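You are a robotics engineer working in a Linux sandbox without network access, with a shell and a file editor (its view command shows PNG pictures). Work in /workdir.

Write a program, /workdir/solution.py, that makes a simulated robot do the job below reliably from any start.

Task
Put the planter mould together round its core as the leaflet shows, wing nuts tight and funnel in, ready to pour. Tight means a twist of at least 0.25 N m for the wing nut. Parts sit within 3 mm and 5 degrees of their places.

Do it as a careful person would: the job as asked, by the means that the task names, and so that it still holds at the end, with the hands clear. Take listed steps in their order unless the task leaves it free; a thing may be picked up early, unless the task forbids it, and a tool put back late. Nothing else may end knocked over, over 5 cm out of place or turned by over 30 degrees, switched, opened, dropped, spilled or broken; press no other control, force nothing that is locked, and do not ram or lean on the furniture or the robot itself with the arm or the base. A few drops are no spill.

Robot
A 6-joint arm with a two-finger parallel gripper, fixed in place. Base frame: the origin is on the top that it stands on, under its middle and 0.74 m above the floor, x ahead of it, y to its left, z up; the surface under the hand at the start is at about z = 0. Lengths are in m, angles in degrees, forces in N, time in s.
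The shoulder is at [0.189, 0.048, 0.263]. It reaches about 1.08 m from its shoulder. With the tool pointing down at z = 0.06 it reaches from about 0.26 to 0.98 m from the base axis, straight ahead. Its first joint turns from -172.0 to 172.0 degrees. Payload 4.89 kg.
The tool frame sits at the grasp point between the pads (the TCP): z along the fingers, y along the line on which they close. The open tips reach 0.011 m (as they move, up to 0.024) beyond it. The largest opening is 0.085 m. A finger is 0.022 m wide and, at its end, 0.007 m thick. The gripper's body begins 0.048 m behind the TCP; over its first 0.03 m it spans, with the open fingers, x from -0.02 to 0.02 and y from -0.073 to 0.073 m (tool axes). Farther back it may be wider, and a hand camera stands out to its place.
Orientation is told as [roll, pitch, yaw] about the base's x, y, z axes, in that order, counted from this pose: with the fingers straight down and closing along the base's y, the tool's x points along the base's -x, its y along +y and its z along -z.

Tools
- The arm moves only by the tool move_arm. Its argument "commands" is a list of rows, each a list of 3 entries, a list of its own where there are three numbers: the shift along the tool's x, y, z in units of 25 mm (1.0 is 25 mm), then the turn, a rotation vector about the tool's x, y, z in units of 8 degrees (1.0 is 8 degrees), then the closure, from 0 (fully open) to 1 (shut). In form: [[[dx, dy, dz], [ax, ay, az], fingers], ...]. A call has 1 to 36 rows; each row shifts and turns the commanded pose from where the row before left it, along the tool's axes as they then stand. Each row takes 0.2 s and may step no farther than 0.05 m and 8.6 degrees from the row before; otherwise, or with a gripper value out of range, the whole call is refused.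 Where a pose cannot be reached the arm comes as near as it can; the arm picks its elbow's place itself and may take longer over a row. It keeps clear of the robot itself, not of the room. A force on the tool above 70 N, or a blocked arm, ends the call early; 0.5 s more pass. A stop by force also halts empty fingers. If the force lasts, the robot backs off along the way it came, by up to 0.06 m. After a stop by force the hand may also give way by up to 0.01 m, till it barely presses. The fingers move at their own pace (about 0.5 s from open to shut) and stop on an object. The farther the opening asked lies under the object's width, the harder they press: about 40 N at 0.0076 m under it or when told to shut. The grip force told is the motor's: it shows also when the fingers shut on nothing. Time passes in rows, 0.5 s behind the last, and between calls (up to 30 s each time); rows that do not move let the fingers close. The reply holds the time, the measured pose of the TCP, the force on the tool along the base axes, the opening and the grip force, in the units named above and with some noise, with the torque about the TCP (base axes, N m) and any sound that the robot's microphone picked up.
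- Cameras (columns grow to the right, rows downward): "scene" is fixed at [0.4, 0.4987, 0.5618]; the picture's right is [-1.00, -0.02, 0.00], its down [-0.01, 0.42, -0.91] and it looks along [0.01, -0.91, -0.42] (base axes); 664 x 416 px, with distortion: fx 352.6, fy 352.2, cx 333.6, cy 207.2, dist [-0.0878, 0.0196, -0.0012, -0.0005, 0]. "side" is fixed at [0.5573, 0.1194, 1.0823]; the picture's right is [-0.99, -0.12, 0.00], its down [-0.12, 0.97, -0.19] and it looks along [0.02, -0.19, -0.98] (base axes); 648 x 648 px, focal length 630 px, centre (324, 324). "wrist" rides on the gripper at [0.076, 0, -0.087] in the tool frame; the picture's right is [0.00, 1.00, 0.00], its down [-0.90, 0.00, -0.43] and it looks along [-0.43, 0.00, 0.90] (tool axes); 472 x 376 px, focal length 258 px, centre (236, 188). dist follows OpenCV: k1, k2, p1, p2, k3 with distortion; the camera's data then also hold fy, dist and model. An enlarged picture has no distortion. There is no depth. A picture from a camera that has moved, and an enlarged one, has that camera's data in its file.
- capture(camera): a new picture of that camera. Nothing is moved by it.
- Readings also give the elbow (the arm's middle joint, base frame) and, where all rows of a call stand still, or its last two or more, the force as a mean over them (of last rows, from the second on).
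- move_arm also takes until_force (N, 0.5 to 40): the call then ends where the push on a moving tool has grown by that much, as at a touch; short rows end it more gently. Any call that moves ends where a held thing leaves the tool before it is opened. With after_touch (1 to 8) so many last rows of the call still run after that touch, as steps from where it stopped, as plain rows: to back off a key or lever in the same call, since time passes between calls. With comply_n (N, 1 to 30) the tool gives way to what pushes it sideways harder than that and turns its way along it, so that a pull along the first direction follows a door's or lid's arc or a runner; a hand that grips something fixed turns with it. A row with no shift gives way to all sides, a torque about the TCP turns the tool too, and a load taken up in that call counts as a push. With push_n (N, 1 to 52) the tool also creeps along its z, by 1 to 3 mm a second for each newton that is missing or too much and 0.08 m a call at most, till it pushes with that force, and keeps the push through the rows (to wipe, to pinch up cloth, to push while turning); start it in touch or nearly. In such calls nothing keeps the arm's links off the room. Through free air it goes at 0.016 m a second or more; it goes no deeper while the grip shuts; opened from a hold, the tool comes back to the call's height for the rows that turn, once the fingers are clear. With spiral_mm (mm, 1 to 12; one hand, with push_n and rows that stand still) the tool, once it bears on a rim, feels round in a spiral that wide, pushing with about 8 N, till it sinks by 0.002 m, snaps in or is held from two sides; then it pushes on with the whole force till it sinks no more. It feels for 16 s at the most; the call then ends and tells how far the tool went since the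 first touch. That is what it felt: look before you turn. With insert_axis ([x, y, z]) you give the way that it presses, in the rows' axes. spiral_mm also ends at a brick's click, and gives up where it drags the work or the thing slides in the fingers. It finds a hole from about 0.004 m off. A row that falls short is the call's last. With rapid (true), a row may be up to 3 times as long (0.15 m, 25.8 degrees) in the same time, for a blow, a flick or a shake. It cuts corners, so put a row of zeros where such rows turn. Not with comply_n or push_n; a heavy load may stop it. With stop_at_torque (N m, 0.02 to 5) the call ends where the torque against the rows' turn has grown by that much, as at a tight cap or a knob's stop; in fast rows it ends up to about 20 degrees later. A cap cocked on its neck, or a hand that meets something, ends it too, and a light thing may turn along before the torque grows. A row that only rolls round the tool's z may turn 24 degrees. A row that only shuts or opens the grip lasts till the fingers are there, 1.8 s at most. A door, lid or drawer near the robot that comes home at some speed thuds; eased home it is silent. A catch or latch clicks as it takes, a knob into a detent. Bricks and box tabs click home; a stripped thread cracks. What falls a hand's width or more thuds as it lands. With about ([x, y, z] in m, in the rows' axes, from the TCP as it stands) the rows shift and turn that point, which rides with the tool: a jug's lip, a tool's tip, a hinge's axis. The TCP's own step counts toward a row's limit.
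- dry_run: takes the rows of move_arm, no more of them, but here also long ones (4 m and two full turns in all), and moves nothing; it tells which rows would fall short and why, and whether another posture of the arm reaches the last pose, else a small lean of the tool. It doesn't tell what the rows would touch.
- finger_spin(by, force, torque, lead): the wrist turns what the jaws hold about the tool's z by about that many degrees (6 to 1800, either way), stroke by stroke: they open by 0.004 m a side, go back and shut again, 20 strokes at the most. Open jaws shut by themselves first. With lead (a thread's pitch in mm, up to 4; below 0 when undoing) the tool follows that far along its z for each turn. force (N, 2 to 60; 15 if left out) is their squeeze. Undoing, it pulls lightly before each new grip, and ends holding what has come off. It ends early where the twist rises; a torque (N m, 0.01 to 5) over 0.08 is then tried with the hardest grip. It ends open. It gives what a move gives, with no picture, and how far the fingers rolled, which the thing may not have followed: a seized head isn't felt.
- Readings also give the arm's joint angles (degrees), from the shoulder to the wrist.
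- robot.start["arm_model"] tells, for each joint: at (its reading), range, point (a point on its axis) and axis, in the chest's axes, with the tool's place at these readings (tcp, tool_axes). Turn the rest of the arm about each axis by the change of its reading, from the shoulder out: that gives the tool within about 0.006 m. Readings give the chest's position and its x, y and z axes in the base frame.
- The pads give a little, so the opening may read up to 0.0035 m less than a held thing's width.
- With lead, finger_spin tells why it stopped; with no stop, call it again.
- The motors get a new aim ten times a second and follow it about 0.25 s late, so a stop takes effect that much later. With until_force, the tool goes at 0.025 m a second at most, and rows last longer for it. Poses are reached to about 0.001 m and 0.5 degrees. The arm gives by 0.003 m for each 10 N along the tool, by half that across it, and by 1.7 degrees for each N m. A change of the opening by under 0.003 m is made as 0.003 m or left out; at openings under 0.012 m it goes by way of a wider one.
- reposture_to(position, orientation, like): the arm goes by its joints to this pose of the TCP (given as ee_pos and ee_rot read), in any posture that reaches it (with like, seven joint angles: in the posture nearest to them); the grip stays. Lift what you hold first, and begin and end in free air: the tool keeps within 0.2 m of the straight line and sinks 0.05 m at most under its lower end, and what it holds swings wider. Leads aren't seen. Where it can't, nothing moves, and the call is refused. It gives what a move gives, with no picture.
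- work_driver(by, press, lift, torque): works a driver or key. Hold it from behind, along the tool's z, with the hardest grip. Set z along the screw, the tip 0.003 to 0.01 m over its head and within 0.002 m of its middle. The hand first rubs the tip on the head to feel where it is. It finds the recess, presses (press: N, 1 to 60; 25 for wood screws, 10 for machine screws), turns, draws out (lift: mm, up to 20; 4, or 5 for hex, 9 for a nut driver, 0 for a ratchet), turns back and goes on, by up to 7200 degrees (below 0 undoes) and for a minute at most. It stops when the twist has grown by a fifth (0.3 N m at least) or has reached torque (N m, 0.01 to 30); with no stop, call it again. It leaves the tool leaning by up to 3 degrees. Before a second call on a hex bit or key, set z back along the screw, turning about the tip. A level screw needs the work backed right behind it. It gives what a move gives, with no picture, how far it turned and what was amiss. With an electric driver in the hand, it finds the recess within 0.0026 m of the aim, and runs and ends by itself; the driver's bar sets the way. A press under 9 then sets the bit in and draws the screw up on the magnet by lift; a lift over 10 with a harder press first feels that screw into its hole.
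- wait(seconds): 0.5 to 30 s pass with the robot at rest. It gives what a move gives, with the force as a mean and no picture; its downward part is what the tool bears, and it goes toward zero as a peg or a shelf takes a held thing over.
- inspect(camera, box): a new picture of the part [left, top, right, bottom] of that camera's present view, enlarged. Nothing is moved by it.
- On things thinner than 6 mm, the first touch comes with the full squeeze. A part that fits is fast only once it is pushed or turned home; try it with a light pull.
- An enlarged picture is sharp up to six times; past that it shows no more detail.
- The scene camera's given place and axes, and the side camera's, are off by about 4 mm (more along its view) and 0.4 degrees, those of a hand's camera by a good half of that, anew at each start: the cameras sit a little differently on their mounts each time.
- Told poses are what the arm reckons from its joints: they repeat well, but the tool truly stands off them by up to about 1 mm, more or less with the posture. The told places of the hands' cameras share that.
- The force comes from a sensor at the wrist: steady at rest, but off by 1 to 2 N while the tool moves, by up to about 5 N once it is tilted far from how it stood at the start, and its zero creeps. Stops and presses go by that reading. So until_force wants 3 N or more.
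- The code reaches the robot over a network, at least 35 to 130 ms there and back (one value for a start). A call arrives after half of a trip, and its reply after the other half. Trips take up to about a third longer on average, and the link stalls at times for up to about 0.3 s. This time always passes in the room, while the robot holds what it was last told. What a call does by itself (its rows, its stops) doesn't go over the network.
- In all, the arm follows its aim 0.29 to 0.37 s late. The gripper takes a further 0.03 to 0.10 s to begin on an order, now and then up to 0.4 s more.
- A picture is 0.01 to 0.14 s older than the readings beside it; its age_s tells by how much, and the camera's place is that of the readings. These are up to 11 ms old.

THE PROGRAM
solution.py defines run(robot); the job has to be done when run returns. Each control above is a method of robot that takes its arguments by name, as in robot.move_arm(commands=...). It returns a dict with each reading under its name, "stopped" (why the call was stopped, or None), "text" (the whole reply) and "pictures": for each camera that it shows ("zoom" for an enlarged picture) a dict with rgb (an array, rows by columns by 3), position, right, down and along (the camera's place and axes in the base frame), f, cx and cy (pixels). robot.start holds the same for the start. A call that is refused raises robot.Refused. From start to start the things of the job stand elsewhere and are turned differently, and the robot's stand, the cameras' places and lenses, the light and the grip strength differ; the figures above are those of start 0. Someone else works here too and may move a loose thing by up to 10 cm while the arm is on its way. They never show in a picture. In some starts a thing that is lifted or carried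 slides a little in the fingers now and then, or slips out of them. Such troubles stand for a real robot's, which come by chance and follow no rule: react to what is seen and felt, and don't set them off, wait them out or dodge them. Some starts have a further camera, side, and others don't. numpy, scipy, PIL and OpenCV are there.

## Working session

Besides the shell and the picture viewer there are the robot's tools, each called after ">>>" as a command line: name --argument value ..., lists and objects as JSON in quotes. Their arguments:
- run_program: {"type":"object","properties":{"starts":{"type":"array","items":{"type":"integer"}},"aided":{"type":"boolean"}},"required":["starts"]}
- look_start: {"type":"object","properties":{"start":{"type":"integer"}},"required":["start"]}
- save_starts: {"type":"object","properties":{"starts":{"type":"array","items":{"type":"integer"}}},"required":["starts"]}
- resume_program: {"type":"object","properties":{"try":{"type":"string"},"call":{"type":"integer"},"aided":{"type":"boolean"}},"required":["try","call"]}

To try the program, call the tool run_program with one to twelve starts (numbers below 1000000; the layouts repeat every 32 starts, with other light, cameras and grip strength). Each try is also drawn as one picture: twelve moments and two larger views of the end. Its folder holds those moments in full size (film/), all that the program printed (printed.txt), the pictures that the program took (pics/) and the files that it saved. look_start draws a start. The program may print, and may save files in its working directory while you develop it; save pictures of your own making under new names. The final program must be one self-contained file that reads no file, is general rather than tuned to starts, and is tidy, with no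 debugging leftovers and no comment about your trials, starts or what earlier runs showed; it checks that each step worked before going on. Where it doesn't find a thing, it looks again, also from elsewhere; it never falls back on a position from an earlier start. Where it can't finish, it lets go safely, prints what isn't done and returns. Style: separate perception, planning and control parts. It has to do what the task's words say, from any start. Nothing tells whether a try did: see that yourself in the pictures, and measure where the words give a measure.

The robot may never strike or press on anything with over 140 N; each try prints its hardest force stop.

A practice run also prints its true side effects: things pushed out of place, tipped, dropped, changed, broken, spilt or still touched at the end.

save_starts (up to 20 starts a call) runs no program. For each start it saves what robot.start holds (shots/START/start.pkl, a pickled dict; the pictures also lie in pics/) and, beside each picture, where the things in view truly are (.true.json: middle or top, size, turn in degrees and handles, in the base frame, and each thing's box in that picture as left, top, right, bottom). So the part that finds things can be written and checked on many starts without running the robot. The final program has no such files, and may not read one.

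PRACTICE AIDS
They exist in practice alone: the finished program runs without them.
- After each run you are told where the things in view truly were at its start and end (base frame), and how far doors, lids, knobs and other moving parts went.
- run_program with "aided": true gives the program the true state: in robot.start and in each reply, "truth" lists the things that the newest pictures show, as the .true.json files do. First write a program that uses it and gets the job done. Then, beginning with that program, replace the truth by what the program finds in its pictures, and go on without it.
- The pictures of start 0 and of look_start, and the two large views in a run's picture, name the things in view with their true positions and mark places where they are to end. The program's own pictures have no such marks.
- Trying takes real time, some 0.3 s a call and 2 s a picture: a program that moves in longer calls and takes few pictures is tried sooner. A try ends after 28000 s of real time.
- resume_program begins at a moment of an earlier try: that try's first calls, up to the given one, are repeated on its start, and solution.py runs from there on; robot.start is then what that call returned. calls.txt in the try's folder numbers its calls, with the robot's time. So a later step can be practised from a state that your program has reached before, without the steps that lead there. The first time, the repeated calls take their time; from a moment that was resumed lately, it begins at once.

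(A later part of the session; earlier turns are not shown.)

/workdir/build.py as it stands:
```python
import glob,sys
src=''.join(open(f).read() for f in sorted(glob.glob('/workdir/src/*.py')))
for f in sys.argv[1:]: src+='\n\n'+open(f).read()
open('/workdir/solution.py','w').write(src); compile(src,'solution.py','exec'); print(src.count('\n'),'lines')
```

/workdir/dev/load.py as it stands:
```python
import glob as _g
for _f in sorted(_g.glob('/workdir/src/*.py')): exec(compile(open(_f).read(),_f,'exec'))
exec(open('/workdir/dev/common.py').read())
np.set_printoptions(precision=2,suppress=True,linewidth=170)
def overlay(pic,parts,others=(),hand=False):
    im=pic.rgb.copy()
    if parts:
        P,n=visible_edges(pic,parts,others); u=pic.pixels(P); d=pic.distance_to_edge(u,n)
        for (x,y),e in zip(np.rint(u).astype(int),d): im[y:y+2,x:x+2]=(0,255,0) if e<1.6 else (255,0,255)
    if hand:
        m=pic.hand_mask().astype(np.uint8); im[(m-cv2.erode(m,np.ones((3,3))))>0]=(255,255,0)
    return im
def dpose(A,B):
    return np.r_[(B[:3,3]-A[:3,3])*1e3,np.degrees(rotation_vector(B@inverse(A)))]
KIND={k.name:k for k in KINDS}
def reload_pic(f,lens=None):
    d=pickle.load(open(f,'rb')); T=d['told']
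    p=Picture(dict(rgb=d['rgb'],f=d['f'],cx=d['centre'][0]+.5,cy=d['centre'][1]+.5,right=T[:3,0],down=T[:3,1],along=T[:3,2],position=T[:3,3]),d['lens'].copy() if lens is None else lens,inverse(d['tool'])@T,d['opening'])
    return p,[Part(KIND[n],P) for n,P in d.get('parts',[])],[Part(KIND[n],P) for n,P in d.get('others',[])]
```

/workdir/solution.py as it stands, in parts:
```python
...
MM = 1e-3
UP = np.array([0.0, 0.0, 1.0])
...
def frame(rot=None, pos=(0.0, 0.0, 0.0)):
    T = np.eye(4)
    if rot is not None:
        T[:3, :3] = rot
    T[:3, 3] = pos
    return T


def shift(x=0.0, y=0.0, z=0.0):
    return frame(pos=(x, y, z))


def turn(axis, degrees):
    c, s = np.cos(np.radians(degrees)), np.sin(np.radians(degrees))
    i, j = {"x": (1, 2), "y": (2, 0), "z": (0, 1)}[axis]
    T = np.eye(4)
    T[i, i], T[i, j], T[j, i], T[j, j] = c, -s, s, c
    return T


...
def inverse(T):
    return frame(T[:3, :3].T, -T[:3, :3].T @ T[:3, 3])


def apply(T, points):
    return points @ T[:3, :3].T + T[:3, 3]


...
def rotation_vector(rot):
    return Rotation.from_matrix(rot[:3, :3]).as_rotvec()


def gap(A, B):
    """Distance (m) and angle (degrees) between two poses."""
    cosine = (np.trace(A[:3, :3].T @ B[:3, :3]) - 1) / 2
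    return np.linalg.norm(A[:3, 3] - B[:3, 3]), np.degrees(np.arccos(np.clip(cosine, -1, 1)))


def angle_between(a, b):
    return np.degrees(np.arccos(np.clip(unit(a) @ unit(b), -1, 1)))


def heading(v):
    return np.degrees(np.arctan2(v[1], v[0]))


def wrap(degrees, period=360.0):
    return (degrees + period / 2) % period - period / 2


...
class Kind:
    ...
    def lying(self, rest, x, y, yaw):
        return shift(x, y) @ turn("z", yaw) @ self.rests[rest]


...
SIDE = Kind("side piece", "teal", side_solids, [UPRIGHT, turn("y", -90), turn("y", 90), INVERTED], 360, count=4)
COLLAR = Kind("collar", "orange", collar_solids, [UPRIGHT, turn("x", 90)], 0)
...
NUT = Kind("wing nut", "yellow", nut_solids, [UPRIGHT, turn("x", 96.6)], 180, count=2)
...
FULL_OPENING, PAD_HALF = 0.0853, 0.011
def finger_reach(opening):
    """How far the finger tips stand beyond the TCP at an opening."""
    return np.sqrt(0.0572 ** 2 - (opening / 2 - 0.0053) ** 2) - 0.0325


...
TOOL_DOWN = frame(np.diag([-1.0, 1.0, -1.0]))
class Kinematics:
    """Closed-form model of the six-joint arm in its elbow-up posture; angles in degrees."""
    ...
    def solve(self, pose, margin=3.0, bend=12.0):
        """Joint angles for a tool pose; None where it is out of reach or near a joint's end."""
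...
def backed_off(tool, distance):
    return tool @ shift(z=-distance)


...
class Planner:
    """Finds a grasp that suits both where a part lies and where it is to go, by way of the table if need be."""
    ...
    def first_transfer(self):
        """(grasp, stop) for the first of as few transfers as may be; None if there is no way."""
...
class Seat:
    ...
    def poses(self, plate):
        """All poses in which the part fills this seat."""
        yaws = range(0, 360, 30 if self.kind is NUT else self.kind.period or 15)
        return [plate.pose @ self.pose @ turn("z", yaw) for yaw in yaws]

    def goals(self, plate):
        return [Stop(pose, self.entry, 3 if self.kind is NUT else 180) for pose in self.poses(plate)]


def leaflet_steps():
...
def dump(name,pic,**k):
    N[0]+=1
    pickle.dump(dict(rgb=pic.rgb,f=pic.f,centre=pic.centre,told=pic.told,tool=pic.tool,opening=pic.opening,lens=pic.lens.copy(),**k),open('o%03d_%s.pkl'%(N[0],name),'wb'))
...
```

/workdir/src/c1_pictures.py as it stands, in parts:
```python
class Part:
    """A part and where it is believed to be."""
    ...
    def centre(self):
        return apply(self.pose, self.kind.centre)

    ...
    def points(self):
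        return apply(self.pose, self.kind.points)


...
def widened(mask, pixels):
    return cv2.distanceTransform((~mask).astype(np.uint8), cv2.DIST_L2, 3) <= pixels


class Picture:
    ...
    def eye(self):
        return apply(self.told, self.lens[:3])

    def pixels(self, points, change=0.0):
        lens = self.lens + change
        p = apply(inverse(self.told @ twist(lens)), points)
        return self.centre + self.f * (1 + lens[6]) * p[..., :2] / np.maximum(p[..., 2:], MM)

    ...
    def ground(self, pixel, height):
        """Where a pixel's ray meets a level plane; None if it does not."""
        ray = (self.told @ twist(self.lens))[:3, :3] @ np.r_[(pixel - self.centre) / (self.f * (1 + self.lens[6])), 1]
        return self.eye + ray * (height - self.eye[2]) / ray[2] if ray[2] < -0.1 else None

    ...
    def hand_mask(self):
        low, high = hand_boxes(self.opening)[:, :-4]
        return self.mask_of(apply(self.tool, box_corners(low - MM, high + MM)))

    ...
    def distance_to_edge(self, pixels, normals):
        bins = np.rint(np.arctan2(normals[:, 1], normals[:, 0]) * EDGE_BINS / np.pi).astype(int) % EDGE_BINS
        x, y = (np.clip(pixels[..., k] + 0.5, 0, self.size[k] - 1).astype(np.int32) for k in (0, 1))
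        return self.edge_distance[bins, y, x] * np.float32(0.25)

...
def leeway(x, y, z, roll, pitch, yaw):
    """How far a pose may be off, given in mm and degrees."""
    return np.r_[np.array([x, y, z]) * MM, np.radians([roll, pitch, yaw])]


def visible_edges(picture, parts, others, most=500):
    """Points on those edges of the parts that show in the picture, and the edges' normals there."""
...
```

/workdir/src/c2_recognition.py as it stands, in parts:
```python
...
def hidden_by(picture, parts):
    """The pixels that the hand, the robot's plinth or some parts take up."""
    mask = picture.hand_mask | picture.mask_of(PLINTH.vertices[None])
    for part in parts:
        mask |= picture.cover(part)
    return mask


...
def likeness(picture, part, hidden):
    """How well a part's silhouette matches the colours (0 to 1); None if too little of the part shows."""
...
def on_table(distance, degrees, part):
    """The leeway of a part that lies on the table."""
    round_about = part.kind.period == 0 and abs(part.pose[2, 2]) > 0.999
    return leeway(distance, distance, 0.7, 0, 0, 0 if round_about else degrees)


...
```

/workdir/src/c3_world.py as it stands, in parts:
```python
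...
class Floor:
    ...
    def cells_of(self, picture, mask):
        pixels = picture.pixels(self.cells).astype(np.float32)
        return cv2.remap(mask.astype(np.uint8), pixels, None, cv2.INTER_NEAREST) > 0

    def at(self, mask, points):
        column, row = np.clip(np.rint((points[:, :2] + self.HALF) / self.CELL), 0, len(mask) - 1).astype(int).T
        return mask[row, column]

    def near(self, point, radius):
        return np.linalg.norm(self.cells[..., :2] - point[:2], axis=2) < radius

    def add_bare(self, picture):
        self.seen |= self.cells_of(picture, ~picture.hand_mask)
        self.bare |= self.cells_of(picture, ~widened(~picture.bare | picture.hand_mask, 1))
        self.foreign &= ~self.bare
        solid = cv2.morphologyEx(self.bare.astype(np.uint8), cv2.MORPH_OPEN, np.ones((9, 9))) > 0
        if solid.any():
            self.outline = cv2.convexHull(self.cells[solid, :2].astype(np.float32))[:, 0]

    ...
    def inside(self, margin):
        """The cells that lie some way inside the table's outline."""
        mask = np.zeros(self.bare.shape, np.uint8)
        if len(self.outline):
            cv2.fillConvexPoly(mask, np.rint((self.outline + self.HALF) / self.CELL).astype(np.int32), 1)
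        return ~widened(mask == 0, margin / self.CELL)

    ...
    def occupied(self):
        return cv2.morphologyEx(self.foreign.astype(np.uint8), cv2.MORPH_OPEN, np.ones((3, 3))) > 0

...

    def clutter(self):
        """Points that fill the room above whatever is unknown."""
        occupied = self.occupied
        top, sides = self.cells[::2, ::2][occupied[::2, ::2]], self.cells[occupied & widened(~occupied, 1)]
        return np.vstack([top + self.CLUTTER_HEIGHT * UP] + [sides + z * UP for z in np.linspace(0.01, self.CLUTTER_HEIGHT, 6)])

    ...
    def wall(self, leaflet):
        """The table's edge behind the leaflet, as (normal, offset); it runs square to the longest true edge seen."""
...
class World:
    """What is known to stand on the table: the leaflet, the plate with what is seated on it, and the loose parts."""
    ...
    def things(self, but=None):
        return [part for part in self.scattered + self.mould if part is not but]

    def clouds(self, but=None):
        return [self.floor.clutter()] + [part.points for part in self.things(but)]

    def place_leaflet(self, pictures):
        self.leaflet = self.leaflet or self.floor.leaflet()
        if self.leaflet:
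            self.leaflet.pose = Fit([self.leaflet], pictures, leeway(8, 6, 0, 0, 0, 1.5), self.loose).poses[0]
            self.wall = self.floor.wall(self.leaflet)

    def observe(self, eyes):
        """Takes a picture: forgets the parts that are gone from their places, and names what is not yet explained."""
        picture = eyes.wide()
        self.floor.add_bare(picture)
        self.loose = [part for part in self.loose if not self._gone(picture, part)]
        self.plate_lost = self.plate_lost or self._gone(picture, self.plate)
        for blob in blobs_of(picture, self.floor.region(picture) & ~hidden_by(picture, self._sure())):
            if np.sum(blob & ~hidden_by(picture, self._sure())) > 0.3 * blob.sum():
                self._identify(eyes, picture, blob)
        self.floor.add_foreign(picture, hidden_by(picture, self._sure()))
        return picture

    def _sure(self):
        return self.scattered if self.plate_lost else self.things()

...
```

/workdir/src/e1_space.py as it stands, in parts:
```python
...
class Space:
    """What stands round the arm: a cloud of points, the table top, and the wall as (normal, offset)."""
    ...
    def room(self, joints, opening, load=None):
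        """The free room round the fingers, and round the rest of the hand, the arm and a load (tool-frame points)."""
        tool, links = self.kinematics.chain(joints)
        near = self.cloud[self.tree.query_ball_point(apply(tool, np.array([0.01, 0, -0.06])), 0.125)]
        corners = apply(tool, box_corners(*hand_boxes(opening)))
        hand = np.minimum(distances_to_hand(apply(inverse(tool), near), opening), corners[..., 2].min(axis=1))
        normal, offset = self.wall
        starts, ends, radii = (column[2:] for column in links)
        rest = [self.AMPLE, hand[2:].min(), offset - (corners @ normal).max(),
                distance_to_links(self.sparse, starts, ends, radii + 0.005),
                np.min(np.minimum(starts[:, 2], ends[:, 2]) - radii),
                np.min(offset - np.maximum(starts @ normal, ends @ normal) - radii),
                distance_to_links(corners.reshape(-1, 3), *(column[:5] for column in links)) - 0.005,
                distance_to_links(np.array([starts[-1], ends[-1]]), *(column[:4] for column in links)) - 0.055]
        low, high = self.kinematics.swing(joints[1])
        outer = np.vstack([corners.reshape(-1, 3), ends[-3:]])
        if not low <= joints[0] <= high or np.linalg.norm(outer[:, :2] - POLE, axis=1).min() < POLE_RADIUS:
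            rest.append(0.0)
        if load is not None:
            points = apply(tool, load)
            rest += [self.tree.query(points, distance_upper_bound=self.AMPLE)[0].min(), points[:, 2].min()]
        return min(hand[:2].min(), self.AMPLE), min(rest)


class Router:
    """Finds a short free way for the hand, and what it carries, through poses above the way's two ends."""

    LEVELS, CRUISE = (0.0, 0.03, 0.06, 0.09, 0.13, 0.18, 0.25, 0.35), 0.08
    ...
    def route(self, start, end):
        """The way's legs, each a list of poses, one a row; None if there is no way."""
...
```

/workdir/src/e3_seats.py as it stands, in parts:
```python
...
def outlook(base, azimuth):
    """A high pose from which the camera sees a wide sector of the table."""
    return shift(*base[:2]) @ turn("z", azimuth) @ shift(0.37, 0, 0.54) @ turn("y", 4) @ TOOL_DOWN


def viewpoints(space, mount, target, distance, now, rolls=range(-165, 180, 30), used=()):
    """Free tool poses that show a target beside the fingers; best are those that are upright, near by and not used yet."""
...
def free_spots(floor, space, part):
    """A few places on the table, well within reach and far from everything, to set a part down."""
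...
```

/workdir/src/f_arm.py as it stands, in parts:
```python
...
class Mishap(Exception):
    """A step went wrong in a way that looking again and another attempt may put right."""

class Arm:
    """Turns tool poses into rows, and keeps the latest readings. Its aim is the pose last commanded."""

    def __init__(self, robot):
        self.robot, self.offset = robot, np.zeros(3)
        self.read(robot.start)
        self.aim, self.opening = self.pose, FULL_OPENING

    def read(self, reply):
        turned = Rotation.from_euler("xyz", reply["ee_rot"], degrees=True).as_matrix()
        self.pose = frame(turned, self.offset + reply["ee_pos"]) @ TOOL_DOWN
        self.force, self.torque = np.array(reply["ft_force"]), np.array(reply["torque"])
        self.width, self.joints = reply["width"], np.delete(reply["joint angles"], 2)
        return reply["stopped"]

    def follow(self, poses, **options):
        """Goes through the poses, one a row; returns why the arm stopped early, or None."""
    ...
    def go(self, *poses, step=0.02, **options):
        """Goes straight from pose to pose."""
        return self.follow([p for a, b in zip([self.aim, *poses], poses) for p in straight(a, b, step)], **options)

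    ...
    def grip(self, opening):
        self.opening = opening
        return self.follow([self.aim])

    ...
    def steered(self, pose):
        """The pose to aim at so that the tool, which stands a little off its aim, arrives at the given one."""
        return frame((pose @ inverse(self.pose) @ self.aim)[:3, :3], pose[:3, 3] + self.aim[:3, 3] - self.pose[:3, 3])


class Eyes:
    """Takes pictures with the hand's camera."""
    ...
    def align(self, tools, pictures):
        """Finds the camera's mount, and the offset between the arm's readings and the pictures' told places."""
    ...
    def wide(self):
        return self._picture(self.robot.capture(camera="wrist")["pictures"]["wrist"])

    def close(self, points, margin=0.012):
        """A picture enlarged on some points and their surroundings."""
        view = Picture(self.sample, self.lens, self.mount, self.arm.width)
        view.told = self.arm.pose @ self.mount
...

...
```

```bash
cd /workdir && grep -hn "commanded pose" runs/0*/calls.txt runs/0*/log.txt runs/0*/printed.txt | cut -c1-420 | sort -u -k5 | head -8; sed -n 1,30p runs/013_start0/log.txt | cut -c1-200; cat runs/015_start0/log.txt | cut -c1-170 | sed -n 1,45p
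```

```text
12:turn z 125.5 yaw -85 off [0. 0. 0. 0. 0. 0.] F [-1.1 -1.4 -0.4] T [-0.02 -0.17  0.01] w 16.4 STOP stopped in row 16: the held thing left the tool; the commanded pose is []
6:touch z 128.3 off [0. 0. 0. 0. 0. 0.] F [ 0.3 -3.8 -3. ] T [ 0.   -0.01  0.01] w 41.6 STOP stopped in row 15: the force on the tool changed by as much as was asked; the commanded pose now lies on the row's line, as far along as the tool got
59:  insert STOP stopped in row 4: the force on the tool changed by as much as was asked; the commanded pose now lies on the row's line, as far along as the tool got off [0. 0. 0. 0. 0. 0.] F [-0.3 -0.6  0.8] T [ 0.11 -0.09 -0.02] w 64.5 []
16:  insert STOP stopped in row 7: the force on the tool changed by as much as was asked; the commanded pose now lies on the row's line, as far along as the tool got off [0. 0. 0. 0. 0. 0.] F [-1.4  0.8  1.7] T [-0.05 -0.12  0.04] w 50.0 []
19:stopped in row 15: the force on the tool changed by as much as was asked; the commanded pose now lies on the row's line, as far along as the tool got
['stopped', 'text', 'time_s', 'ee_pos', 'ee_rot', 'ft_force', 'torque', 'width', 'grip_force', 'joint angles', 'elbow', "joints allow a turn about the tool's z of", 'chest position', 'chest axes', 'tr
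[-40.5, 25.3, 0.0, 101.8, 127.4, 89.1, -63.1] [[-0.    1.   -0.01  0.  ]
 [ 1.    0.    0.   -0.  ]
 [ 0.   -0.01 -1.    0.03]
 [ 0.    0.    0.    1.  ]]
touch z 128.3 off [0. 0. 0. 0. 0. 0.] F [ 0.3 -3.8 -3. ] T [ 0.   -0.01  0.01] w 41.6 STOP stopped in row 15: the force on the tool changed by as much as was asked; the commanded pose now lies on the 
time_s: 372.4
ee_pos: [0.6026, -0.2829, 0.1578]
ee_rot: [0.1, -0.9, 22.6]
ft_force: [0.3, -3.8, -3.0]
torque: [0.0, -0.01, 0.01]
width: 0.0416
grip_force: 39.0
joint angles: [-40.5, 26.4, 0.0, 102.2, 128.9, 89.2, -63.1]
elbow: [0.2081, -0.1169, 0.644]
joints allow a turn about the tool's z of: [230.0, -110.0]
chest position: [0.0002, 0.0001, 0.263]
chest axes: [[1.0, 0.0, 0.0], [0.0, 1.0, 0.0], [0.0, 0.0, 1.0]]
stopped in row 15: the force on the tool changed by as much as was asked; the commanded pose now lies on the row's line, as far along as the tool got
turn z 128.0 off [ 0.    0.1  -0.2  -0.52  0.07  0.4 ] F [-2.7 -2.   6.3] T [-0.23 -0.07  0.04] w 41.6 
time_s: 373.8
ee_pos: [0.6026, -0.2828, 0.1576]
ee_rot: [0.2, -0.7, -22.0]
ft_force: [-2.7, -2.0, 6.3]
torque: [-0.23, -0.07, 0.04]
width: 0.0416
grip_force: 38.6
joint angles: [-40.3, 26.3, 0.0, 102.4, 129.3, 89.6, -18.4]
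elbow: [0.2081, -0.1169, 0.644]
joints allow a turn about the tool's z of: [190.0, -150.0]
shut z 148.7 yaw 158 off [ 0.18  0.63 -1.28  0.65  0.28 -0.2 ] F [-1.52 -0.01  0.49] T [-0.01 -0.11 -0.02] w 18.1  []
turn z 148.0 yaw -22 off [-1.92 -2.67 -1.98 -0.02  0.22 -0.4 ] F [ -7.1 -10.6  -0.3] T [-0.23 -0.05  0.03] w 17.6  []
shut z 148.6 yaw 158 off [-0.42  0.53 -1.38  0.73  0.46 -0.4 ] F [-2.4  -0.12  0.08] T [ 0.   -0.06 -0.03] w 17.6  []
turn z 147.9 yaw -22 off [-1.72 -2.77 -2.08  0.02  0.32 -0.2 ] F [ -6.2 -12.   -0.3] T [-0.18 -0.12  0.03] w 17.6  []
shut z 148.6 yaw 158 off [-0.42  0.73 -1.38  0.65  0.27 -0.4 ] F [-2.33 -0.21  0.37] T [ 0.08 -0.07 -0.01] w 17.6  []
turn z 147.9 yaw -23 off [-1.72 -2.57 -2.08  0.06  0.41 -0.5 ] F [ -5.7 -12.5  -0.8] T [-0.1   0.01  0.03] w 17.6  []
shut z 148.5 yaw 158 off [-0.62  1.13 -1.48  0.5   0.44 -0.3 ] F [-2.31  0.02  0.27] T [ 0.06  0.02 -0.01] w 17.6  []
turn z 147.7 yaw -23 off [-2.02 -2.77 -2.28 -0.03  0.45 -0.5 ] F [ -3.8 -12.6  -0.6] T [-0.15  0.18  0.03] w 17.6  []
shut z 148.5 yaw 158 off [-0.22  1.23 -1.48  0.5   0.44 -0.3 ] F [-2.43  0.48  0.27] T [ 0.    0.   -0.03] w 17.6  []
turn z 147.7 yaw -23 off [-2.12 -2.57 -2.28 -0.2   0.3  -0.6 ] F [-6.6 -9.1 -0.4] T [-0.16 -0.12  0.03] w 17.6  []
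shut z 148.4 yaw 158 off [-0.42  0.93 -1.58  0.47  0.35 -0.3 ] F [-2.12  0.04 -0.06] T [ 0.05 -0.07 -0.01] w 17.2  []
turn z 148.0 yaw -22 off [-1.92 -2.57 -1.98  0.15  0.37 -0.2 ] F [-8.  -8.  -0.5] T [-0.22 -0.03  0.03] w 17.2  []
shut z 148.9 yaw 158 off [-0.32  1.03 -1.08  0.61  0.18 -0.1 ] F [-1.77  0.01  0.31] T [ 0.09 -0.02 -0.02] w 17.2  []
turn z 148.4 yaw -22 off [-2.12 -2.57 -1.58 -0.11  0.26 -0.3 ] F [ -7.3 -11.6  -0.2] T [-0.14 -0.02  0.04] w 17.2  []
shut z 148.4 yaw 158 off [-0.72  1.13 -1.58  0.56  0.31 -0.3 ] F [-2.6  -0.07  0.17] T [ 0.13 -0.05 -0.01] w 17.2  []
turn z 147.8 yaw -22 off [-2.02 -2.37 -2.18 -0.13  0.48 -0.41] F [ -6.1 -11.8  -0.3] T [-0.19 -0.01  0.03] w 17.2  []
shut z 148.6 yaw 158 off [-0.52  1.03 -1.38  0.65  0.28 -0.2 ] F [-2.76 -0.31 -0.1 ] T [ 0.11 -0.04 -0.03] w 16.8  []
turn z 147.9 yaw -23 off [-2.12 -2.47 -2.08  0.    0.54 -0.61] F [ -6.4 -11.7   0.1] T [-0.19 -0.01  0.03] w 16.8  []
shut z 148.9 yaw 158 off [-0.62  1.13 -1.08  0.5   0.44 -0.3 ] F [-2.8   0.2   0.72] T [ 0.14 -0.05 -0.02] w 16.8  []
turn z 148.2 yaw -22 off [-1.92 -2.57 -1.78  0.15  0.37 -0.2 ] F [-6.7 -8.6 -0.2] T [-0.19 -0.03  0.04] w 16.8  []
shut z 148.2 yaw 158 off [-0.72  1.03 -1.78  0.52  0.22 -0.4 ] F [-2.92 -0.09  0.36] T [ 0.12 -0.05 -0.02] w 16.8  []
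turn z 147.8 yaw 13 off [0. 0. 0. 0. 0. 0.] F [-1.3 -0.8  0.2] T [ 0.03 -0.07 -0.16] w 16.8 STOP stopped in row 13: the torque grew by the amount asked; the commanded  []
tight z 147.9 yaw 10 off [-0.1  -0.1   0.1  -0.01  0.09  0.9 ] F [-1.46 -0.78 -0.44] T [ 0.03 -0.09  0.18] w 16.8  []
tight z 147.9 yaw 6 off [-0.2  -0.1   0.1   0.01  0.07  1.1 ] F [-1.08 -0.62 -0.52] T [ 0.01 -0.09  0.25] w 16.8  []
tight z 148.0 yaw 2 off [-0.3   0.    0.2   0.02  0.06  1.3 ] F [-0.84 -0.34 -0.2 ] T [ 0.01 -0.02  0.32] w 16.8  []
tight z 148.0 yaw -1 off [-0.4   0.1   0.2   0.14  0.24  1.4 ] F [-0.48  0.2  -0.14] T [0.16 0.21 0.34] w 17.2  []
tight z 148.0 yaw -5 off [-0.5   0.2   0.2   0.25  0.01  1.4 ] F [-0.39 -0.75 -0.04] T [0.24 0.26 0.41] w 17.2  []
tight z 148.1 yaw -9 off [-0.4   0.3   0.3   0.31  0.28  1.6 ] F [-2.01  2.36  0.85] T [0.01 0.08 0.43] w 17.6  []
tight z 148.1 yaw -13 off [-0.3   0.5   0.3   0.24  0.68  1.9 ] F [-3.96  4.18  1.06] T [-0.13 -0.11  0.54] w 18.1  []
open z 148.0 yaw -13 off [-0.2   0.5   0.2   0.27  0.78  1.6 ] F [-0.71  0.05 -0.06] T [ 0.04 -0.1  -0.01] w 56.5  []
```

```bash
cd /workdir && cat >> src/c1_pictures.py <<'E'


def locate(parts, picture, spread, others, about=None):
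    """Moves the parts to where a picture shows them, near their believed places; whether it does show them."""
    fit = Fit(parts, [picture], spread, others, about)
    if fit.score < 0.85:
        wider = Fit(parts, [picture], 4 * spread, others, about)
        fit = wider if wider.score > fit.score + 0.06 else fit
    if fit.score < (0.35 if parts[0].kind is NUT else 0.55):
        return False
    for part, pose in zip(parts, fit.poses):
        part.pose = pose
    return True
E
cat > src/g1_scout.py <<'E'


# ======================================================================================
# Control: looking for things
# ======================================================================================

class Scout:
    """Carries the camera about to keep the world up to date."""

    def __init__(self, robot):
        self.arm, self.kinematics, self.world = Arm(robot), Kinematics(robot.start), World()
        self.eyes = Eyes(robot, self.arm)
        self.used_views = []

    def space(self, but=None):
        return Space(self.kinematics, self.world.clouds(but), self.world.wall)

    def travel(self, pose, opening, load=None):
        legs = Router(self.space(), opening, load).route(self.arm.aim, pose)
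        if legs is None:
            raise Mishap("no free way")
        self.arm.travel(legs)

    def go_to_see(self, target, distance, **wishes):
        """Brings a target into view; whether there is a way."""
        space = self.space()
        for pose in itertools.islice(viewpoints(space, self.eyes.mount, target, distance, self.arm.joints, **wishes), 3):
            legs = Router(space, self.arm.opening).route(self.arm.aim, pose)
            if legs:
                self.arm.travel(legs)
                return True
        return False

    def survey(self):
        """Maps the table from high above, finds the leaflet, the plate and the parts, and calibrates the camera."""
        floor, base, space = self.world.floor, self.kinematics.base, self.space()
        azimuth, pictures = heading(self.arm.pose[:3, 3] - base), []
        waiting = [a for a in wrap(azimuth + 30.0 * np.arange(-5, 6)) if space.admits(outlook(base, a), FULL_OPENING, 0.01)]
        over_table = waiting
        while over_table:
            azimuth = min(over_table, key=lambda a: abs(a - azimuth))
            waiting.remove(azimuth)
            self.travel(outlook(base, azimuth), self.arm.opening)
            pictures.append(self.eyes.wide())
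            floor.add_bare(pictures[-1])
            ahead = np.array([base + 0.5 * turn("z", a)[:3, 0] for a in waiting]).reshape(-1, 3)
            over_table = list(itertools.compress(waiting, floor.at(floor.inside(0), ahead)))
        self.world.place_leaflet(pictures)
        floor.foreign = floor.inside(0.015) & ~floor.bare
        for picture in pictures:
            floor.foreign &= ~floor.cells_of(picture, hidden_by(picture, self.world.things()) & ~picture.hand_mask)
        self.sweep(0.45, lambda: False)
        self.search(lambda: not self.world.plate_lost, "the plate")
        self.calibrate()
        self.world.place_leaflet(pictures)

    def calibrate(self):
        """Corrects the camera's told place by looking at the plate from several sides."""
        plate, tools, pictures = self.world.plate, [], []
        first = np.copysign(120, -self.arm.joints[5])
        for roll, distance in ((first / 2, 0.5), (first, 0.22), (0, 0.22), (-first, 0.22)):
            if self.go_to_see(plate.pose[:3, 3] + 0.04 * UP, distance, rolls=roll + np.array([-20, 0, 20])):
                tools.append(self.arm.pose)
                pictures.append(self.eyes.close(plate.points))
        plate.pose[2, 3] = 0.0
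        fit = Fit([plate], pictures, leeway(4, 4, 1, 0, 0, 2), self.world.scattered,
                  lens_spread=np.r_[leeway(2.5, 2.5, 3, 0.3, 0.3, 0.3), 0.003])
        if len(pictures) < 2 or fit.score < 0.6:
            self.world.plate_lost = True
            raise Mishap("the plate is not where it was seen")
        self.eyes.align(tools, pictures)
        self.eyes.lens += fit.lens_change
        plate.pose = fit.poses[0]

    def sweep(self, distance, done, everywhere=False):
        """Looks at whatever is unknown on the table, or at all of it, till done() holds."""
        floor, (normal, offset) = self.world.floor, self.world.wall
        waiting = floor.near(self.kinematics.base, 1.12) & ~floor.near(self.kinematics.base, 0.13) & (floor.cells @ normal < offset)
        while not done():
            wanted = waiting & ((floor.inside(0.02) if everywhere else floor.occupied) | floor.frontier)
            target = floor.densest(wanted, 0.4 * distance, self.arm.pose[:3, 3])
            if target is None:
                return
            waiting &= ~floor.near(target, 0.2 * distance)
            if self.go_to_see(target, distance, used=self.used_views):
                picture = self.world.observe(self.eyes)
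                sharp = ~widened(np.pad(picture.hand_mask[1:-1, 1:-1], 1, constant_values=True), 25)
                waiting &= ~(floor.cells_of(picture, sharp) & floor.near(target, 0.8 * distance))

    def search(self, done, name):
        """Looks ever closer and more widely till done() holds."""
        for distance, everywhere in ((0.3, False), (0.42, True), (0.3, True)):
            self.sweep(distance, done, everywhere)
        if not done():
            self.world.forget_loose()
            self.sweep(0.3, done)
        if not done():
            raise Missing(f"{name} was not found")

    def find(self, kind, rank):
        """The best ranked loose part of a kind, as it shows from near by."""
        world = self.world
        for _ in range(8):
            self.search(lambda: world.loose_of(kind) and not world.plate_lost, "a " + kind.name)
            part = min(world.loose_of(kind), key=rank)
            if not self.go_to_see(part.centre, 0.28, used=self.used_views):
                raise Mishap(f"the {kind.name} is out of sight")
            self.used_views.append(apply(self.arm.pose, self.eyes.mount[:3, 3]))
            part = world.examine(self.eyes, part)
            if part and not world.plate_lost:
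                return part
        raise Mishap(f"the {kind.name} does not show clearly")
E
cat > src/g2_hand.py <<'E'


# ======================================================================================
# Control: taking parts up, setting them down and seating them
# ======================================================================================

class Hand:
    """Moves one part at a time. While it holds one, `hold` is that part's pose in the tool frame."""

    OVER_STUDS = 0.15

    def __init__(self, scout):
        self.scout, self.arm, self.eyes, self.world = scout, scout.arm, scout.eyes, scout.world
        self.grasp = self.hold = self.origin = None

    @property
    def part(self):
        return Part(self.grasp.kind, self.arm.pose @ self.hold)

    @property
    def gripping(self):
        return self.grasp is not None and self.arm.width > 0.5 * self.grasp.pinch.width

    def pick(self, part, grasp):
        arm, planned = self.arm, part.pose
        arm.opening = grasp.pinch.opening
        self.scout.travel(backed_off(part.pose @ grasp.tool, Planner.APPROACH), arm.opening)
        if not locate([part], self.eyes.close(part.points), on_table(2.5, 3, part), self.world.things(but=part)):
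            raise Mishap(f"the {part.kind.name} is not where it was seen")
        if max(np.divide(gap(planned, part.pose), (0.006, 10))) > 1:
            raise Mishap(f"the {part.kind.name} lies otherwise than planned for")
        tool = part.pose @ grasp.tool
        if arm.go(backed_off(tool, 0.045), backed_off(tool, 0.02), step=0.005, until_force=8) or arm.go(
                arm.steered(tool), step=0.004, until_force=8):
            raise Mishap(f"the hand met something on its way to the {part.kind.name}")
        arm.grip(0)
        if abs(arm.width - grasp.pinch.width) > 4 * MM:
            arm.grip(grasp.pinch.opening)
            raise Mishap(f"the fingers did not close on the {part.kind.name} as planned")
        self.grasp, self.hold, self.origin = grasp, inverse(arm.pose) @ part.pose, arm.aim
        self.world.loose.remove(part)
        self._move(shift(z=0.025) @ arm.aim, step=0.008)

    def set_down(self, goal):
        """Sets the held part on the table."""
        self._carry(shift(z=0.03) @ goal)
        self._look_at_held()
        self._steer(shift(z=0.01) @ goal)
        self._move(self._aim_for(shift(z=-3 * MM) @ goal), step=0.002, until_force=5)
        if self.part.pose[2, 3] - goal[2, 3] > 3 * MM:
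            raise Mishap(f"the {self.grasp.kind.name} met something above the table")
        self.world.loose.append(self.part)
        self.let_go()

    def insert(self, seat, place, rests_at=0.0):
        """Lowers the held part into its seat, at a place in the plate's frame, till it rests; keeps hold of it."""
        low = seat.entry + Planner.HOVER
        if self.OVER_STUDS - place[2, 3] > low + 0.025:
            self._carry(shift(z=self.OVER_STUDS - place[2, 3]) @ self.world.plate.pose @ place)
            self._look_at_both()
        for force in (8, 15, 25):
            self._carry(shift(z=low) @ self.world.plate.pose @ place)
            self._look_at_both()
            goal = shift(z=rests_at) @ self.world.plate.pose @ place
            if not self.scout.space().admits(goal @ inverse(self.hold), self.grasp.pinch.width + 0.008, 0.5 * MM):
                raise Mishap(f"the {seat.kind.name} has slid too far in the fingers")
            self._lower(seat, goal, low - rests_at, force)
            if self.part.pose[2, 3] - goal[2, 3] < (2.5 if seat.kind is NUT else 1.5) * MM:
                return
            self._move(self._aim_for(shift(z=low - rests_at) @ goal), step=0.008)
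        raise Mishap(f"the {seat.kind.name} does not go into its place")

    def _lower(self, seat, goal, height, force):
        """A side piece comes down a little outside its place, clear of its neighbours, and is then drawn in."""
        outward = shift(*goal[:3, 0] * 3 * MM) if seat.kind is SIDE else np.eye(4)
        self._steer(shift(z=height) @ outward @ goal)
        way = [shift(z=7 * MM) @ outward @ goal, shift(z=6 * MM) @ goal] if seat.kind is SIDE else []
        if not way or not self._move(*map(self._aim_for, way), step=0.005, until_force=force):
            self._move(self._aim_for(shift(z=-2.5 * MM) @ goal), step=0.002, until_force=force)

    def let_go(self):
        self.arm.grip(self.grasp.pinch.opening)
        self.grasp = None
        self.back_off()

    def back_off(self):
        self.arm.go(backed_off(self.arm.aim, Planner.APPROACH), step=0.012)

    def put_back(self):
        """Lowers the held part where it came from, or else where the hand is, till it touches, and lets it go."""
        arm = self.arm
        try:
            self._move(shift(z=max(0.01, self.OVER_STUDS - self.part.points[:, 2].min())) @ arm.aim)
            self._carry(shift(z=0.04) @ self.origin @ self.hold)
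        except Mishap as mishap:
            print(mishap)
        if self.gripping:
            arm.go(shift(z=self.origin[2, 3] - arm.aim[2, 3] - 2 * MM) @ arm.aim, step=0.004, until_force=5)
            self.world.loose.append(self.part)
            self.let_go()

    def _aim_for(self, pose):
        return self.arm.steered(pose @ inverse(self.hold))

    def _move(self, *poses, **options):
        stopped = self.arm.go(*poses, **options)
        if not self.gripping:
            raise Mishap(f"the {self.grasp.kind.name} slipped out of the fingers")
        return stopped

    def _carry(self, pose):
        self.scout.travel(pose @ inverse(self.hold), self.grasp.pinch.width, apply(self.hold, self.grasp.kind.points[::3]))

    def _steer(self, pose):
        for _ in range(3):
            if max(np.divide(gap(self.part.pose, pose), (0.5 * MM, 0.5))) > 1:
                self._move(self._aim_for(pose), step=0.01)

    def _look_at_held(self):
        picture = self.eyes.close(self.part.points)
        part = self.part
        pads = self.arm.pose @ shift(z=finger_reach(self.arm.width) - 0.006)
        spun = part.kind.period or self.grasp.slant > 3 or part.kind is COLLAR
        if not locate([part], picture, leeway(2, 0.7, 2, 1.5, 4, 2 if spun else 0), self.world.things(), about=pads):
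            raise Mishap(f"the {part.kind.name} does not show between the fingers")
        self.hold = inverse(picture.tool) @ part.pose

    def _look_at_both(self):
        self._look_at_held()
        world = self.world
        if not locate(world.mould, self.eyes.wide(), leeway(1.5, 1.5, 0.5, 0, 0, 0.5), world.scattered + [self.part],
                      about=world.plate.pose):
            world.plate_lost = True
            raise Mishap("the mould is not where it was seen")


# ======================================================================================
# Control: screwing a wing nut down
# ======================================================================================

class NutDriver:
    """Starts a nut that is held by its wing tips, then runs it down by its hub in half turns."""

    PITCH, PRESS, THREAD_START, WIDE = 1.25 * MM, 1.5 * MM, 7.2 * MM, 0.054
    FIRST_ROLL, FIRST_TURN, LAST_ROLL, TIGHT = -160.0, 260.0, 90.0, 0.5

    def __init__(self, hand):
        self.hand, self.arm, self.world = hand, hand.arm, hand.world

    def start(self, seat, place):
        """Sets the nut on its stud with the wrist wound back, and turns it into the thread; returns its place then."""
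        hand, arm, plate = self.hand, self.arm, self.world.plate
        roll = hand.scout.kinematics.solve(plate.pose @ place @ hand.grasp.tool, margin=0)[5]
        hand.insert(seat, place @ turn("z", roll - self.FIRST_ROLL), self.THREAD_START)
        axis = shift(*(arm.aim @ hand.hold)[:3, 3])
        arm.follow([shift(z=-self.PRESS - self.PITCH * angle / 360) @ axis @ turn("z", -angle) @ inverse(axis) @ arm.aim
                    for angle in np.linspace(0, self.FIRST_TURN, 35)], stop_at_torque=0.15)
        wings = heading(hand.part.pose[:3, 0])
        arm.grip(self.WIDE)
        hand.grasp = None
        return wings

    def tighten(self, seat, wings):
        """Turns the nut, whose wings have the given heading, till it is tight; returns their heading then."""
        arm = self.arm
        axis = (self.world.plate.pose @ seat.pose)[:3, 3] + arm.aim[:3, 3] - arm.pose[:3, 3]
        axis[2] += 4.5 * MM + finger_reach(0.017)
        for _ in range(30):
            arm.go(shift(*axis) @ turn("z", heading(arm.aim[:3, 1]) - 90) @ TOOL_DOWN, step=0.004)
            self._roll(wrap(arm.joints[5] + heading(arm.pose[:3, 0]) - wings + 75, 180) - 75 - arm.joints[5], 22.5)
            idle_force, idle_torque = arm.force, arm.torque[2]
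            arm.grip(0)
            if not 0.013 < arm.width < 0.023:
                arm.grip(self.WIDE)
                raise Mishap("the wing nut is not on its stud")
            arm.go(shift(z=-self.PRESS) @ arm.aim)
            stopped = self._roll(self.LAST_ROLL - arm.joints[5], 12, stop_at_torque=0.15)
            axis[:2] += np.clip(0.1 * (arm.force - idle_force)[:2], -1, 1) * MM
            tight = stopped and self._pull_tight(idle_torque)
            wings = heading(arm.pose[:3, 0])
            arm.grip(self.WIDE)
            if tight:
                return wings
        raise Mishap("the wing nut does not come tight")

    def _pull_tight(self, idle_torque):
        """Turns on in small steps while the nut resists; whether its twist came to what is wanted."""
        arm, high = self.arm, 0
        for step in range(20):
            arm.follow([arm.aim @ turn("z", 3.5)] * 3)
            twist_now = arm.torque[2] - idle_torque
            high = high + 1 if twist_now > self.TIGHT - 0.05 else 0
            if high == 2 or twist_now > self.TIGHT + 0.15:
                return True
            if arm.joints[5] > 165 or (step > 2 and twist_now < 0.1):
                break
        return False

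    def _roll(self, degrees, step, **options):
        angles = np.linspace(0, degrees, int(abs(degrees) / step) + 2)[1:]
        return self.arm.follow([self.arm.aim @ turn("z", angle) for angle in angles], **options)
E
cat > src/h_job.py <<'E'


# ======================================================================================
# The job
# ======================================================================================

class Job:
    """Works through the leaflet's steps; after a mishap it frees the hand, looks again and tries anew."""

    ATTEMPTS = 14

    def __init__(self, robot):
        self.scout = Scout(robot)
        self.arm, self.world, self.hand = self.scout.arm, self.scout.world, Hand(self.scout)
        self.driver, self.shunned, self.awkward = NutDriver(self.hand), [], []

    def run(self):
        steps = leaflet_steps()
        try:
            self.persist(self.prepare, 3)
            while steps:
                self.shunned, self.awkward, self.scout.used_views = [], [], []
                self.persist(lambda: self.advance(steps[0]), self.ATTEMPTS)
                steps.pop(0)
        except Missing as reason:
            print(f"Stopped: {reason}. Not in place: {', '.join(seat.kind.name for seat in steps)}.")
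        else:
            print("The mould is assembled, the wing nuts are tight and the funnel is in.")
        self.stand_clear()

    def persist(self, action, attempts):
        for _ in range(attempts):
            try:
                if action():
                    return
            except Mishap as mishap:
                print(f"Trying again: {mishap}.")
                self.recover()
        raise Missing("too many attempts failed")

    def prepare(self):
        self.scout.survey()
        return True

    def advance(self, seat):
        """Moves a part into the seat, or to where it can be taken better; whether the seat is filled."""
        part = self.scout.find(seat.kind, self.rank)
        space = self.scout.space(but=part)
        spots = free_spots(self.world.floor, space, part)
        plan = Planner(space, part, seat.goals(self.world.plate), spots, self.shunned).first_transfer()
        if plan is None:
            self.awkward.append(part.centre)
            raise Mishap(f"there is no way to take the {seat.kind.name}")
        grasp, stop = plan
        self.shunned.append(part.pose @ grasp.tool)
        self.hand.pick(part, grasp)
        if stop.grasps is not None:
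            self.hand.set_down(stop.pose)
            self.shunned = []
            return False
        place = inverse(self.world.plate.pose) @ stop.pose
        if seat.kind is NUT:
            wings = self.driver.tighten(seat, self.driver.start(seat, place))
            place = seat.pose @ turn("z", wings - heading(self.world.plate.pose[:3, 0]))
            self.hand.back_off()
        else:
            self.hand.insert(seat, place)
            self.hand.let_go()
        return self.confirm(seat.kind, place)

    def rank(self, part):
        troubles = sum(np.linalg.norm(part.centre - place) < 0.03 for place in self.awkward)
        return troubles + np.linalg.norm(part.centre - self.arm.pose[:3, 3])

    def confirm(self, kind, place):
        """Checks that a part sits at its place in the plate's frame; one that sits askew counts as loose again."""
        world = self.world
        goal = Part(kind, world.plate.pose @ place)
        for _ in range(3):
            part = Part(kind, goal.pose)
            spread = leeway(1.5, 1.5, 1.5, 1.5, 1.5, 2 if kind.period else 0)
            shows = locate([part], self.scout.eyes.close(part.points), spread, world.things())
            if shows and np.linalg.norm(part.centre - goal.centre) < 2.5 * MM and gap(part.pose, goal.pose)[1] < 4:
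                world.seated.append((kind, place))
                return True
            self.scout.used_views.append(apply(self.arm.pose, self.scout.eyes.mount[:3, 3]))
            world.loose.append(part)
            self.scout.go_to_see(goal.centre, 0.2, used=self.scout.used_views)
            world.loose.remove(part)
            locate(world.mould, self.scout.eyes.wide(), leeway(1.5, 1.5, 0.5, 0, 0, 0.5), world.scattered + [part], world.plate.pose)
        world.loose.append(part)
        raise Mishap(f"the {kind.name} does not sit in its place")

    def recover(self):
        hand = self.hand
        if hand.gripping:
            hand.put_back()
        if hand.grasp is not None:
            fallen = hand.part
            self.world.loose.append(Part(fallen.kind, fallen.kind.lying(0, *fallen.centre[:2], 0)))
            hand.grasp = None
        if self.arm.pose[2, 3] < 0.2:
            hand.back_off()

    def stand_clear(self):
        try:
            if self.world.plate:
                self.scout.go_to_see(self.world.plate.centre, 0.45)
        except Mishap as mishap:
            print(mishap)


def run(robot):
    Job(robot).run()
E
python3 - <<'E'
def sub(f,a,b):
    s=open(f).read(); assert s.count(a)==1,(f,a,s.count(a)); open(f,'w').write(s.replace(a,b))
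sub('src/f_arm.py','''class Arm:
''','''class Missing(Exception):
    """The job cannot go on."""


class Arm:
''')
sub('src/e1_space.py','''        return min(hand[:2].min(), self.AMPLE), min(rest)
''','''        return min(hand[:2].min(), self.AMPLE), min(rest)

    def admits(self, pose, opening, margin):
        joints = self.kinematics.solve(pose)
        return joints is not None and min(self.room(joints, opening)) > margin
''')
f='src/c3_world.py'
sub(f,'''    def clutter(self):''','''    def densest(self, mask, radius, near):
        """The middle of the largest group of a mask's cells, the nearer the better; None if the mask is all but empty."""
        mask = cv2.morphologyEx(mask.astype(np.uint8), cv2.MORPH_OPEN, np.ones((3, 3))) > 0
        if not mask.any():
            return None
        amount = cv2.blur(mask.astype(np.float32), (int(2 * radius / self.CELL),) * 2)[mask]
        best = self.cells[mask][np.argmax(np.sqrt(amount) / (0.3 + np.linalg.norm(self.cells[mask] - near, axis=1)))]
        group = self.cells[mask & self.near(best, radius)]
        middle = group.mean(axis=0)
        closest = group[np.argmin(np.linalg.norm(group - middle, axis=1))]
        return middle if np.linalg.norm(closest - middle) < 0.3 * radius else closest

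    def clutter(self):''')
sub(f,'''    def clouds(self, but=None):''','''    def loose_of(self, kind):
        return [part for part in self.loose if part.kind is kind]

    def forget_loose(self):
        for part in self.loose:
            self.floor.foreign |= self.floor.near(part.centre, 0.02)
        self.loose = []

    def clouds(self, but=None):''')
sub(f,'''    def _sure(self):''','''    def examine(self, eyes, part):
        """Takes a close look at a part and its neighbours; returns the part as it shows now, or None."""
        if part.points[:, 2].min() > 0.01 and locate([part], eyes.close(part.points), leeway(*[2] * 6), self.things(but=part)):
            return part
        self.loose.remove(part)
        self.observe(eyes, [other for other in self.loose if np.linalg.norm(other.centre - part.centre) < 0.12 + other.kind.radius])
        return next((other for other in self.loose_of(part.kind) if np.linalg.norm(other.centre - part.centre) < 0.03), None)

    def _sure(self):''')
sub(f,'''    def observe(self, eyes):
        """Takes a picture: forgets the parts that are gone from their places, and names what is not yet explained."""
        picture = eyes.wide()
''','''    def observe(self, eyes, refit=()):
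        """Takes a picture: forgets the parts that are gone from their places, and names what is not yet explained."""
        picture = eyes.wide()
        for part in refit:
            locate([part], picture, on_table(2, 2, part), self.things(but=part))
''')
E
cat > dev/logger.py <<'E'
import pickle,time,traceback,sys
from PIL import Image
np.set_printoptions(precision=2,suppress=True,linewidth=200)
LOG=open('log.txt','w'); N=[0]; T0=time.process_time(); SIM=[0.0]; CALLS=[0]
def log(*a): print('%4d %5.0f %4.0f'%(CALLS[0],SIM[0],time.process_time()-T0),*a,file=LOG,flush=True)
_print=print
def print(*a,**k):
    if 'file' in k: return _print(*a,**k)
    _print(*a); log('##',*a)
def dpose(A,B): return np.r_[(B[:3,3]-A[:3,3])*1e3,np.degrees(rotation_vector(B@inverse(A)))]
def where(p):
    r=min(range(len(p.kind.rests)),key=lambda r:angle_between(p.pose[2,:3],p.kind.rests[r][2,:3]))
    return '%s@%.0f,%.0f,%.0f y%.0f r%d'%(p.kind.name[:4],*(p.centre*1e3),heading(p.pose[:3,0]),r)
def snap(name,pic,parts,others=(),extra=None):
    im=pic.rgb.copy()
    try:
        if parts:
            P,n=visible_edges(pic,parts,others)
            if len(P):
                u=pic.pixels(P); d=pic.distance_to_edge(u,n)
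                for (x,y),e in zip(np.rint(u).astype(int),d): im[y,x:x+2]=(0,255,0) if e<1.6 else (255,0,255)
    except Exception as x: log('snap',repr(x))
    N[0]+=1; Image.fromarray(im).save('o%03d_%s.jpg'%(N[0],name),quality=88)
    pickle.dump(dict(png=cv2.imencode('.png',pic.rgb)[1],f=pic.f,centre=pic.centre,told=pic.told,tool=pic.tool,opening=pic.opening,lens=pic.lens.copy(),parts=[(p.kind.name,p.pose) for p in parts],others=[(p.kind.name,p.pose) for p in others],extra=extra),open('o%03d_%s.pkl'%(N[0],name),'wb'))
    return 'o%03d'%N[0]
FITS=[]
_Fit=Fit
class Fit(_Fit):
    def __init__(s,*a,**k):
        _Fit.__init__(s,*a,**k); FITS.append(s)
        if 'lens_spread' in k:
            log('calib %.2f'%s.score,dpose(s.parts[0].pose,s.poses[0]),s.lens_change*1e3)
_locate=locate
def locate(parts,picture,spread,others,about=None):
    FITS.clear(); before=[p.pose for p in parts]; ok=_locate(parts,picture,spread,others,about); who=sys._getframe(1).f_code.co_name.strip('_').replace('look_at_','')
    A=FITS[0].about
    log('  fit',snap(who,picture,parts,others,dict(before=before,spread=spread,about=about)),who,parts[0].kind.name[:4],'/'.join('%.2f'%f.score for f in FITS),'' if ok else 'FAIL',dpose(A,parts[0].pose@inverse(before[0])@A).round(1))
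    return ok
_recognise=recognise
def recognise(picture,blob,hidden,others,kinds):
    g,p=_recognise(picture,blob,hidden,others,kinds)
    c=picture.ground(np.argwhere(blob).mean(0)[::-1],0)
    log('  rec',snap('rec',picture,[p] if p else [],others,dict(blob=np.packbits(blob),hidden=np.packbits(hidden))),'%.2f'%g,where(p) if p else 'none at %s'%(None if c is None else (c[:2]*1e3).round()),'like %.2f'%(likeness(picture,p,hidden) or 0) if p else '')
    return g,p
def wrapm(cls,name,before=None,after=None):
    f=getattr(cls,name)
    def g(s,*a,**k):
        if before: before(s,*a,**k)
        r=f(s,*a,**k)
        if after: after(s,r,*a,**k)
        return r
    setattr(cls,name,g)
def _read(s,r,reply):
    SIM[0]=reply['time_s']; s.text=reply['text']
wrapm(Arm,'read',after=_read)
def _follow(s,r,poses,**k):
    snd=[l for l in s.text.split('\n') if 'sound' in l.lower() or 'heard' in l or 'microphone' in l]
    if r or k or snd or len(poses)==1 or len(poses)==3: log('   mv',len(poses),k or '','z%.1f'%(s.pose[2,3]*1e3),'off',dpose(s.aim,s.pose).round(1),'F',s.force.round(1),'Tz %.2f'%s.torque[2],'w%.1f'%(s.width*1e3),'q6 %.0f'%s.joints[5],'STOP '+r[:60] if r else '',*snd)
wrapm(Arm,'follow',after=_follow)
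def _obs(s,pic,*a,**k):
    log(' observed',snap('wide',pic,s.things(),(),dict(foreign=np.packbits(s.floor.foreign),bare=np.packbits(s.floor.bare))),'eye',(pic.eye*1e3).round(),'lost' if s.plate_lost else '','foreign',s.floor.occupied.sum(),'|',', '.join(where(p) for p in s.loose))
wrapm(World,'observe',after=_obs)
wrapm(World,'place_leaflet',after=lambda s,r,pics: log('leaflet',where(s.leaflet) if s.leaflet else None,'wall %.1f %.3f'%(heading(s.wall[0]),s.wall[1]),[snap('survey',p,s.things()) for p in pics] if not s.plate else ''))
wrapm(Scout,'go_to_see',after=lambda s,r,t,d,**k: log(' see',(t*1e3).round(),d,r,'tilt %.0f'%angle_between(s.arm.pose[:3,2],-UP)))
wrapm(Scout,'sweep',before=lambda s,d,done,everywhere=False: None if done() else log('sweep',d,everywhere))
wrapm(Eyes,'align',after=lambda s,r,*a: log('align',s.arm.offset*1e3,s.mount[:3,3]*1e3))
wrapm(Job,'advance',before=lambda s,seat: log('== ADVANCE',seat.kind.name))
def _plan(s,r):
    if r is None:
        log(' plan NONE',s.effort); pickle.dump(dict(cloud=s.space.cloud,wall=s.space.wall,pose=s.start.pose,kind=s.start.grasps[0].kind.name if s.start.grasps else None,goals=[(g.pose,g.entry,g.slant) for g in s.goals],spots=[t.pose[:2,3] for t in s.stages[::12][:3]]),open('plan%03d.pkl'%N[0],'wb'))
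    else: log(' plan width %.0f slant %.0f tilt %.0f>%.0f'%(r[0].pinch.width*1e3,r[0].slant,*(angle_between((x.pose@r[0].tool)[:3,2],-UP) for x in (s.start,r[1]))),'final' if r[1].grasps is None else 'stage '+where(Part(r[0].kind,r[1].pose)),'effort',s.effort)
wrapm(Planner,'first_transfer',after=_plan)
def _route(s,r,a,b):
    if r is None:
        log(' NO ROUTE',(a[:3,3]*1e3).round(),(b[:3,3]*1e3).round(),getattr(s,'ends',None) and [round(e[1]*1e3,1) for e in s.ends]); pickle.dump(dict(cloud=s.space.cloud,wall=s.space.wall,a=a,b=b,opening=s.opening,load=s.load),open('route%03d.pkl'%CALLS[0],'wb'))
wrapm(Router,'route',after=_route)
wrapm(Hand,'_lower',after=lambda s,r,seat,goal,h,f: log('  lowered',f,dpose(goal,s.part.pose).round(1)))
class Counting:
    def __init__(s,r): s.r=r; s.start=r.start; s.Refused=r.Refused
    def __getattr__(s,n):
        def f(**k):
            CALLS[0]+=1; return getattr(s.r,n)(**k)
        return f
_run=run
def run(robot):
    try: _run(Counting(robot))
    except Exception:
        log(traceback.format_exc()); _print('CRASH',traceback.format_exc()[-300:])
    log('end')
E
sed -i "s/    d=pickle.load(open(f,'rb')); T=d\['told'\]/    d=pickle.load(open(f,'rb')); T=d['told']\n    if 'png' in d: d['rgb']=cv2.imdecode(d['png'],1)/; s/pic.hand_mask()/pic.hand_mask/; s/^    return p,\[Part/    p.extra=d.get('extra')\n    return p,[Part/" dev/load.py && python3 build.py dev/logger.py && python3 -m pyflakes solution.py 2>&1 | head
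```

```text
1994 lines
python3.13: No module named pyflakes
```

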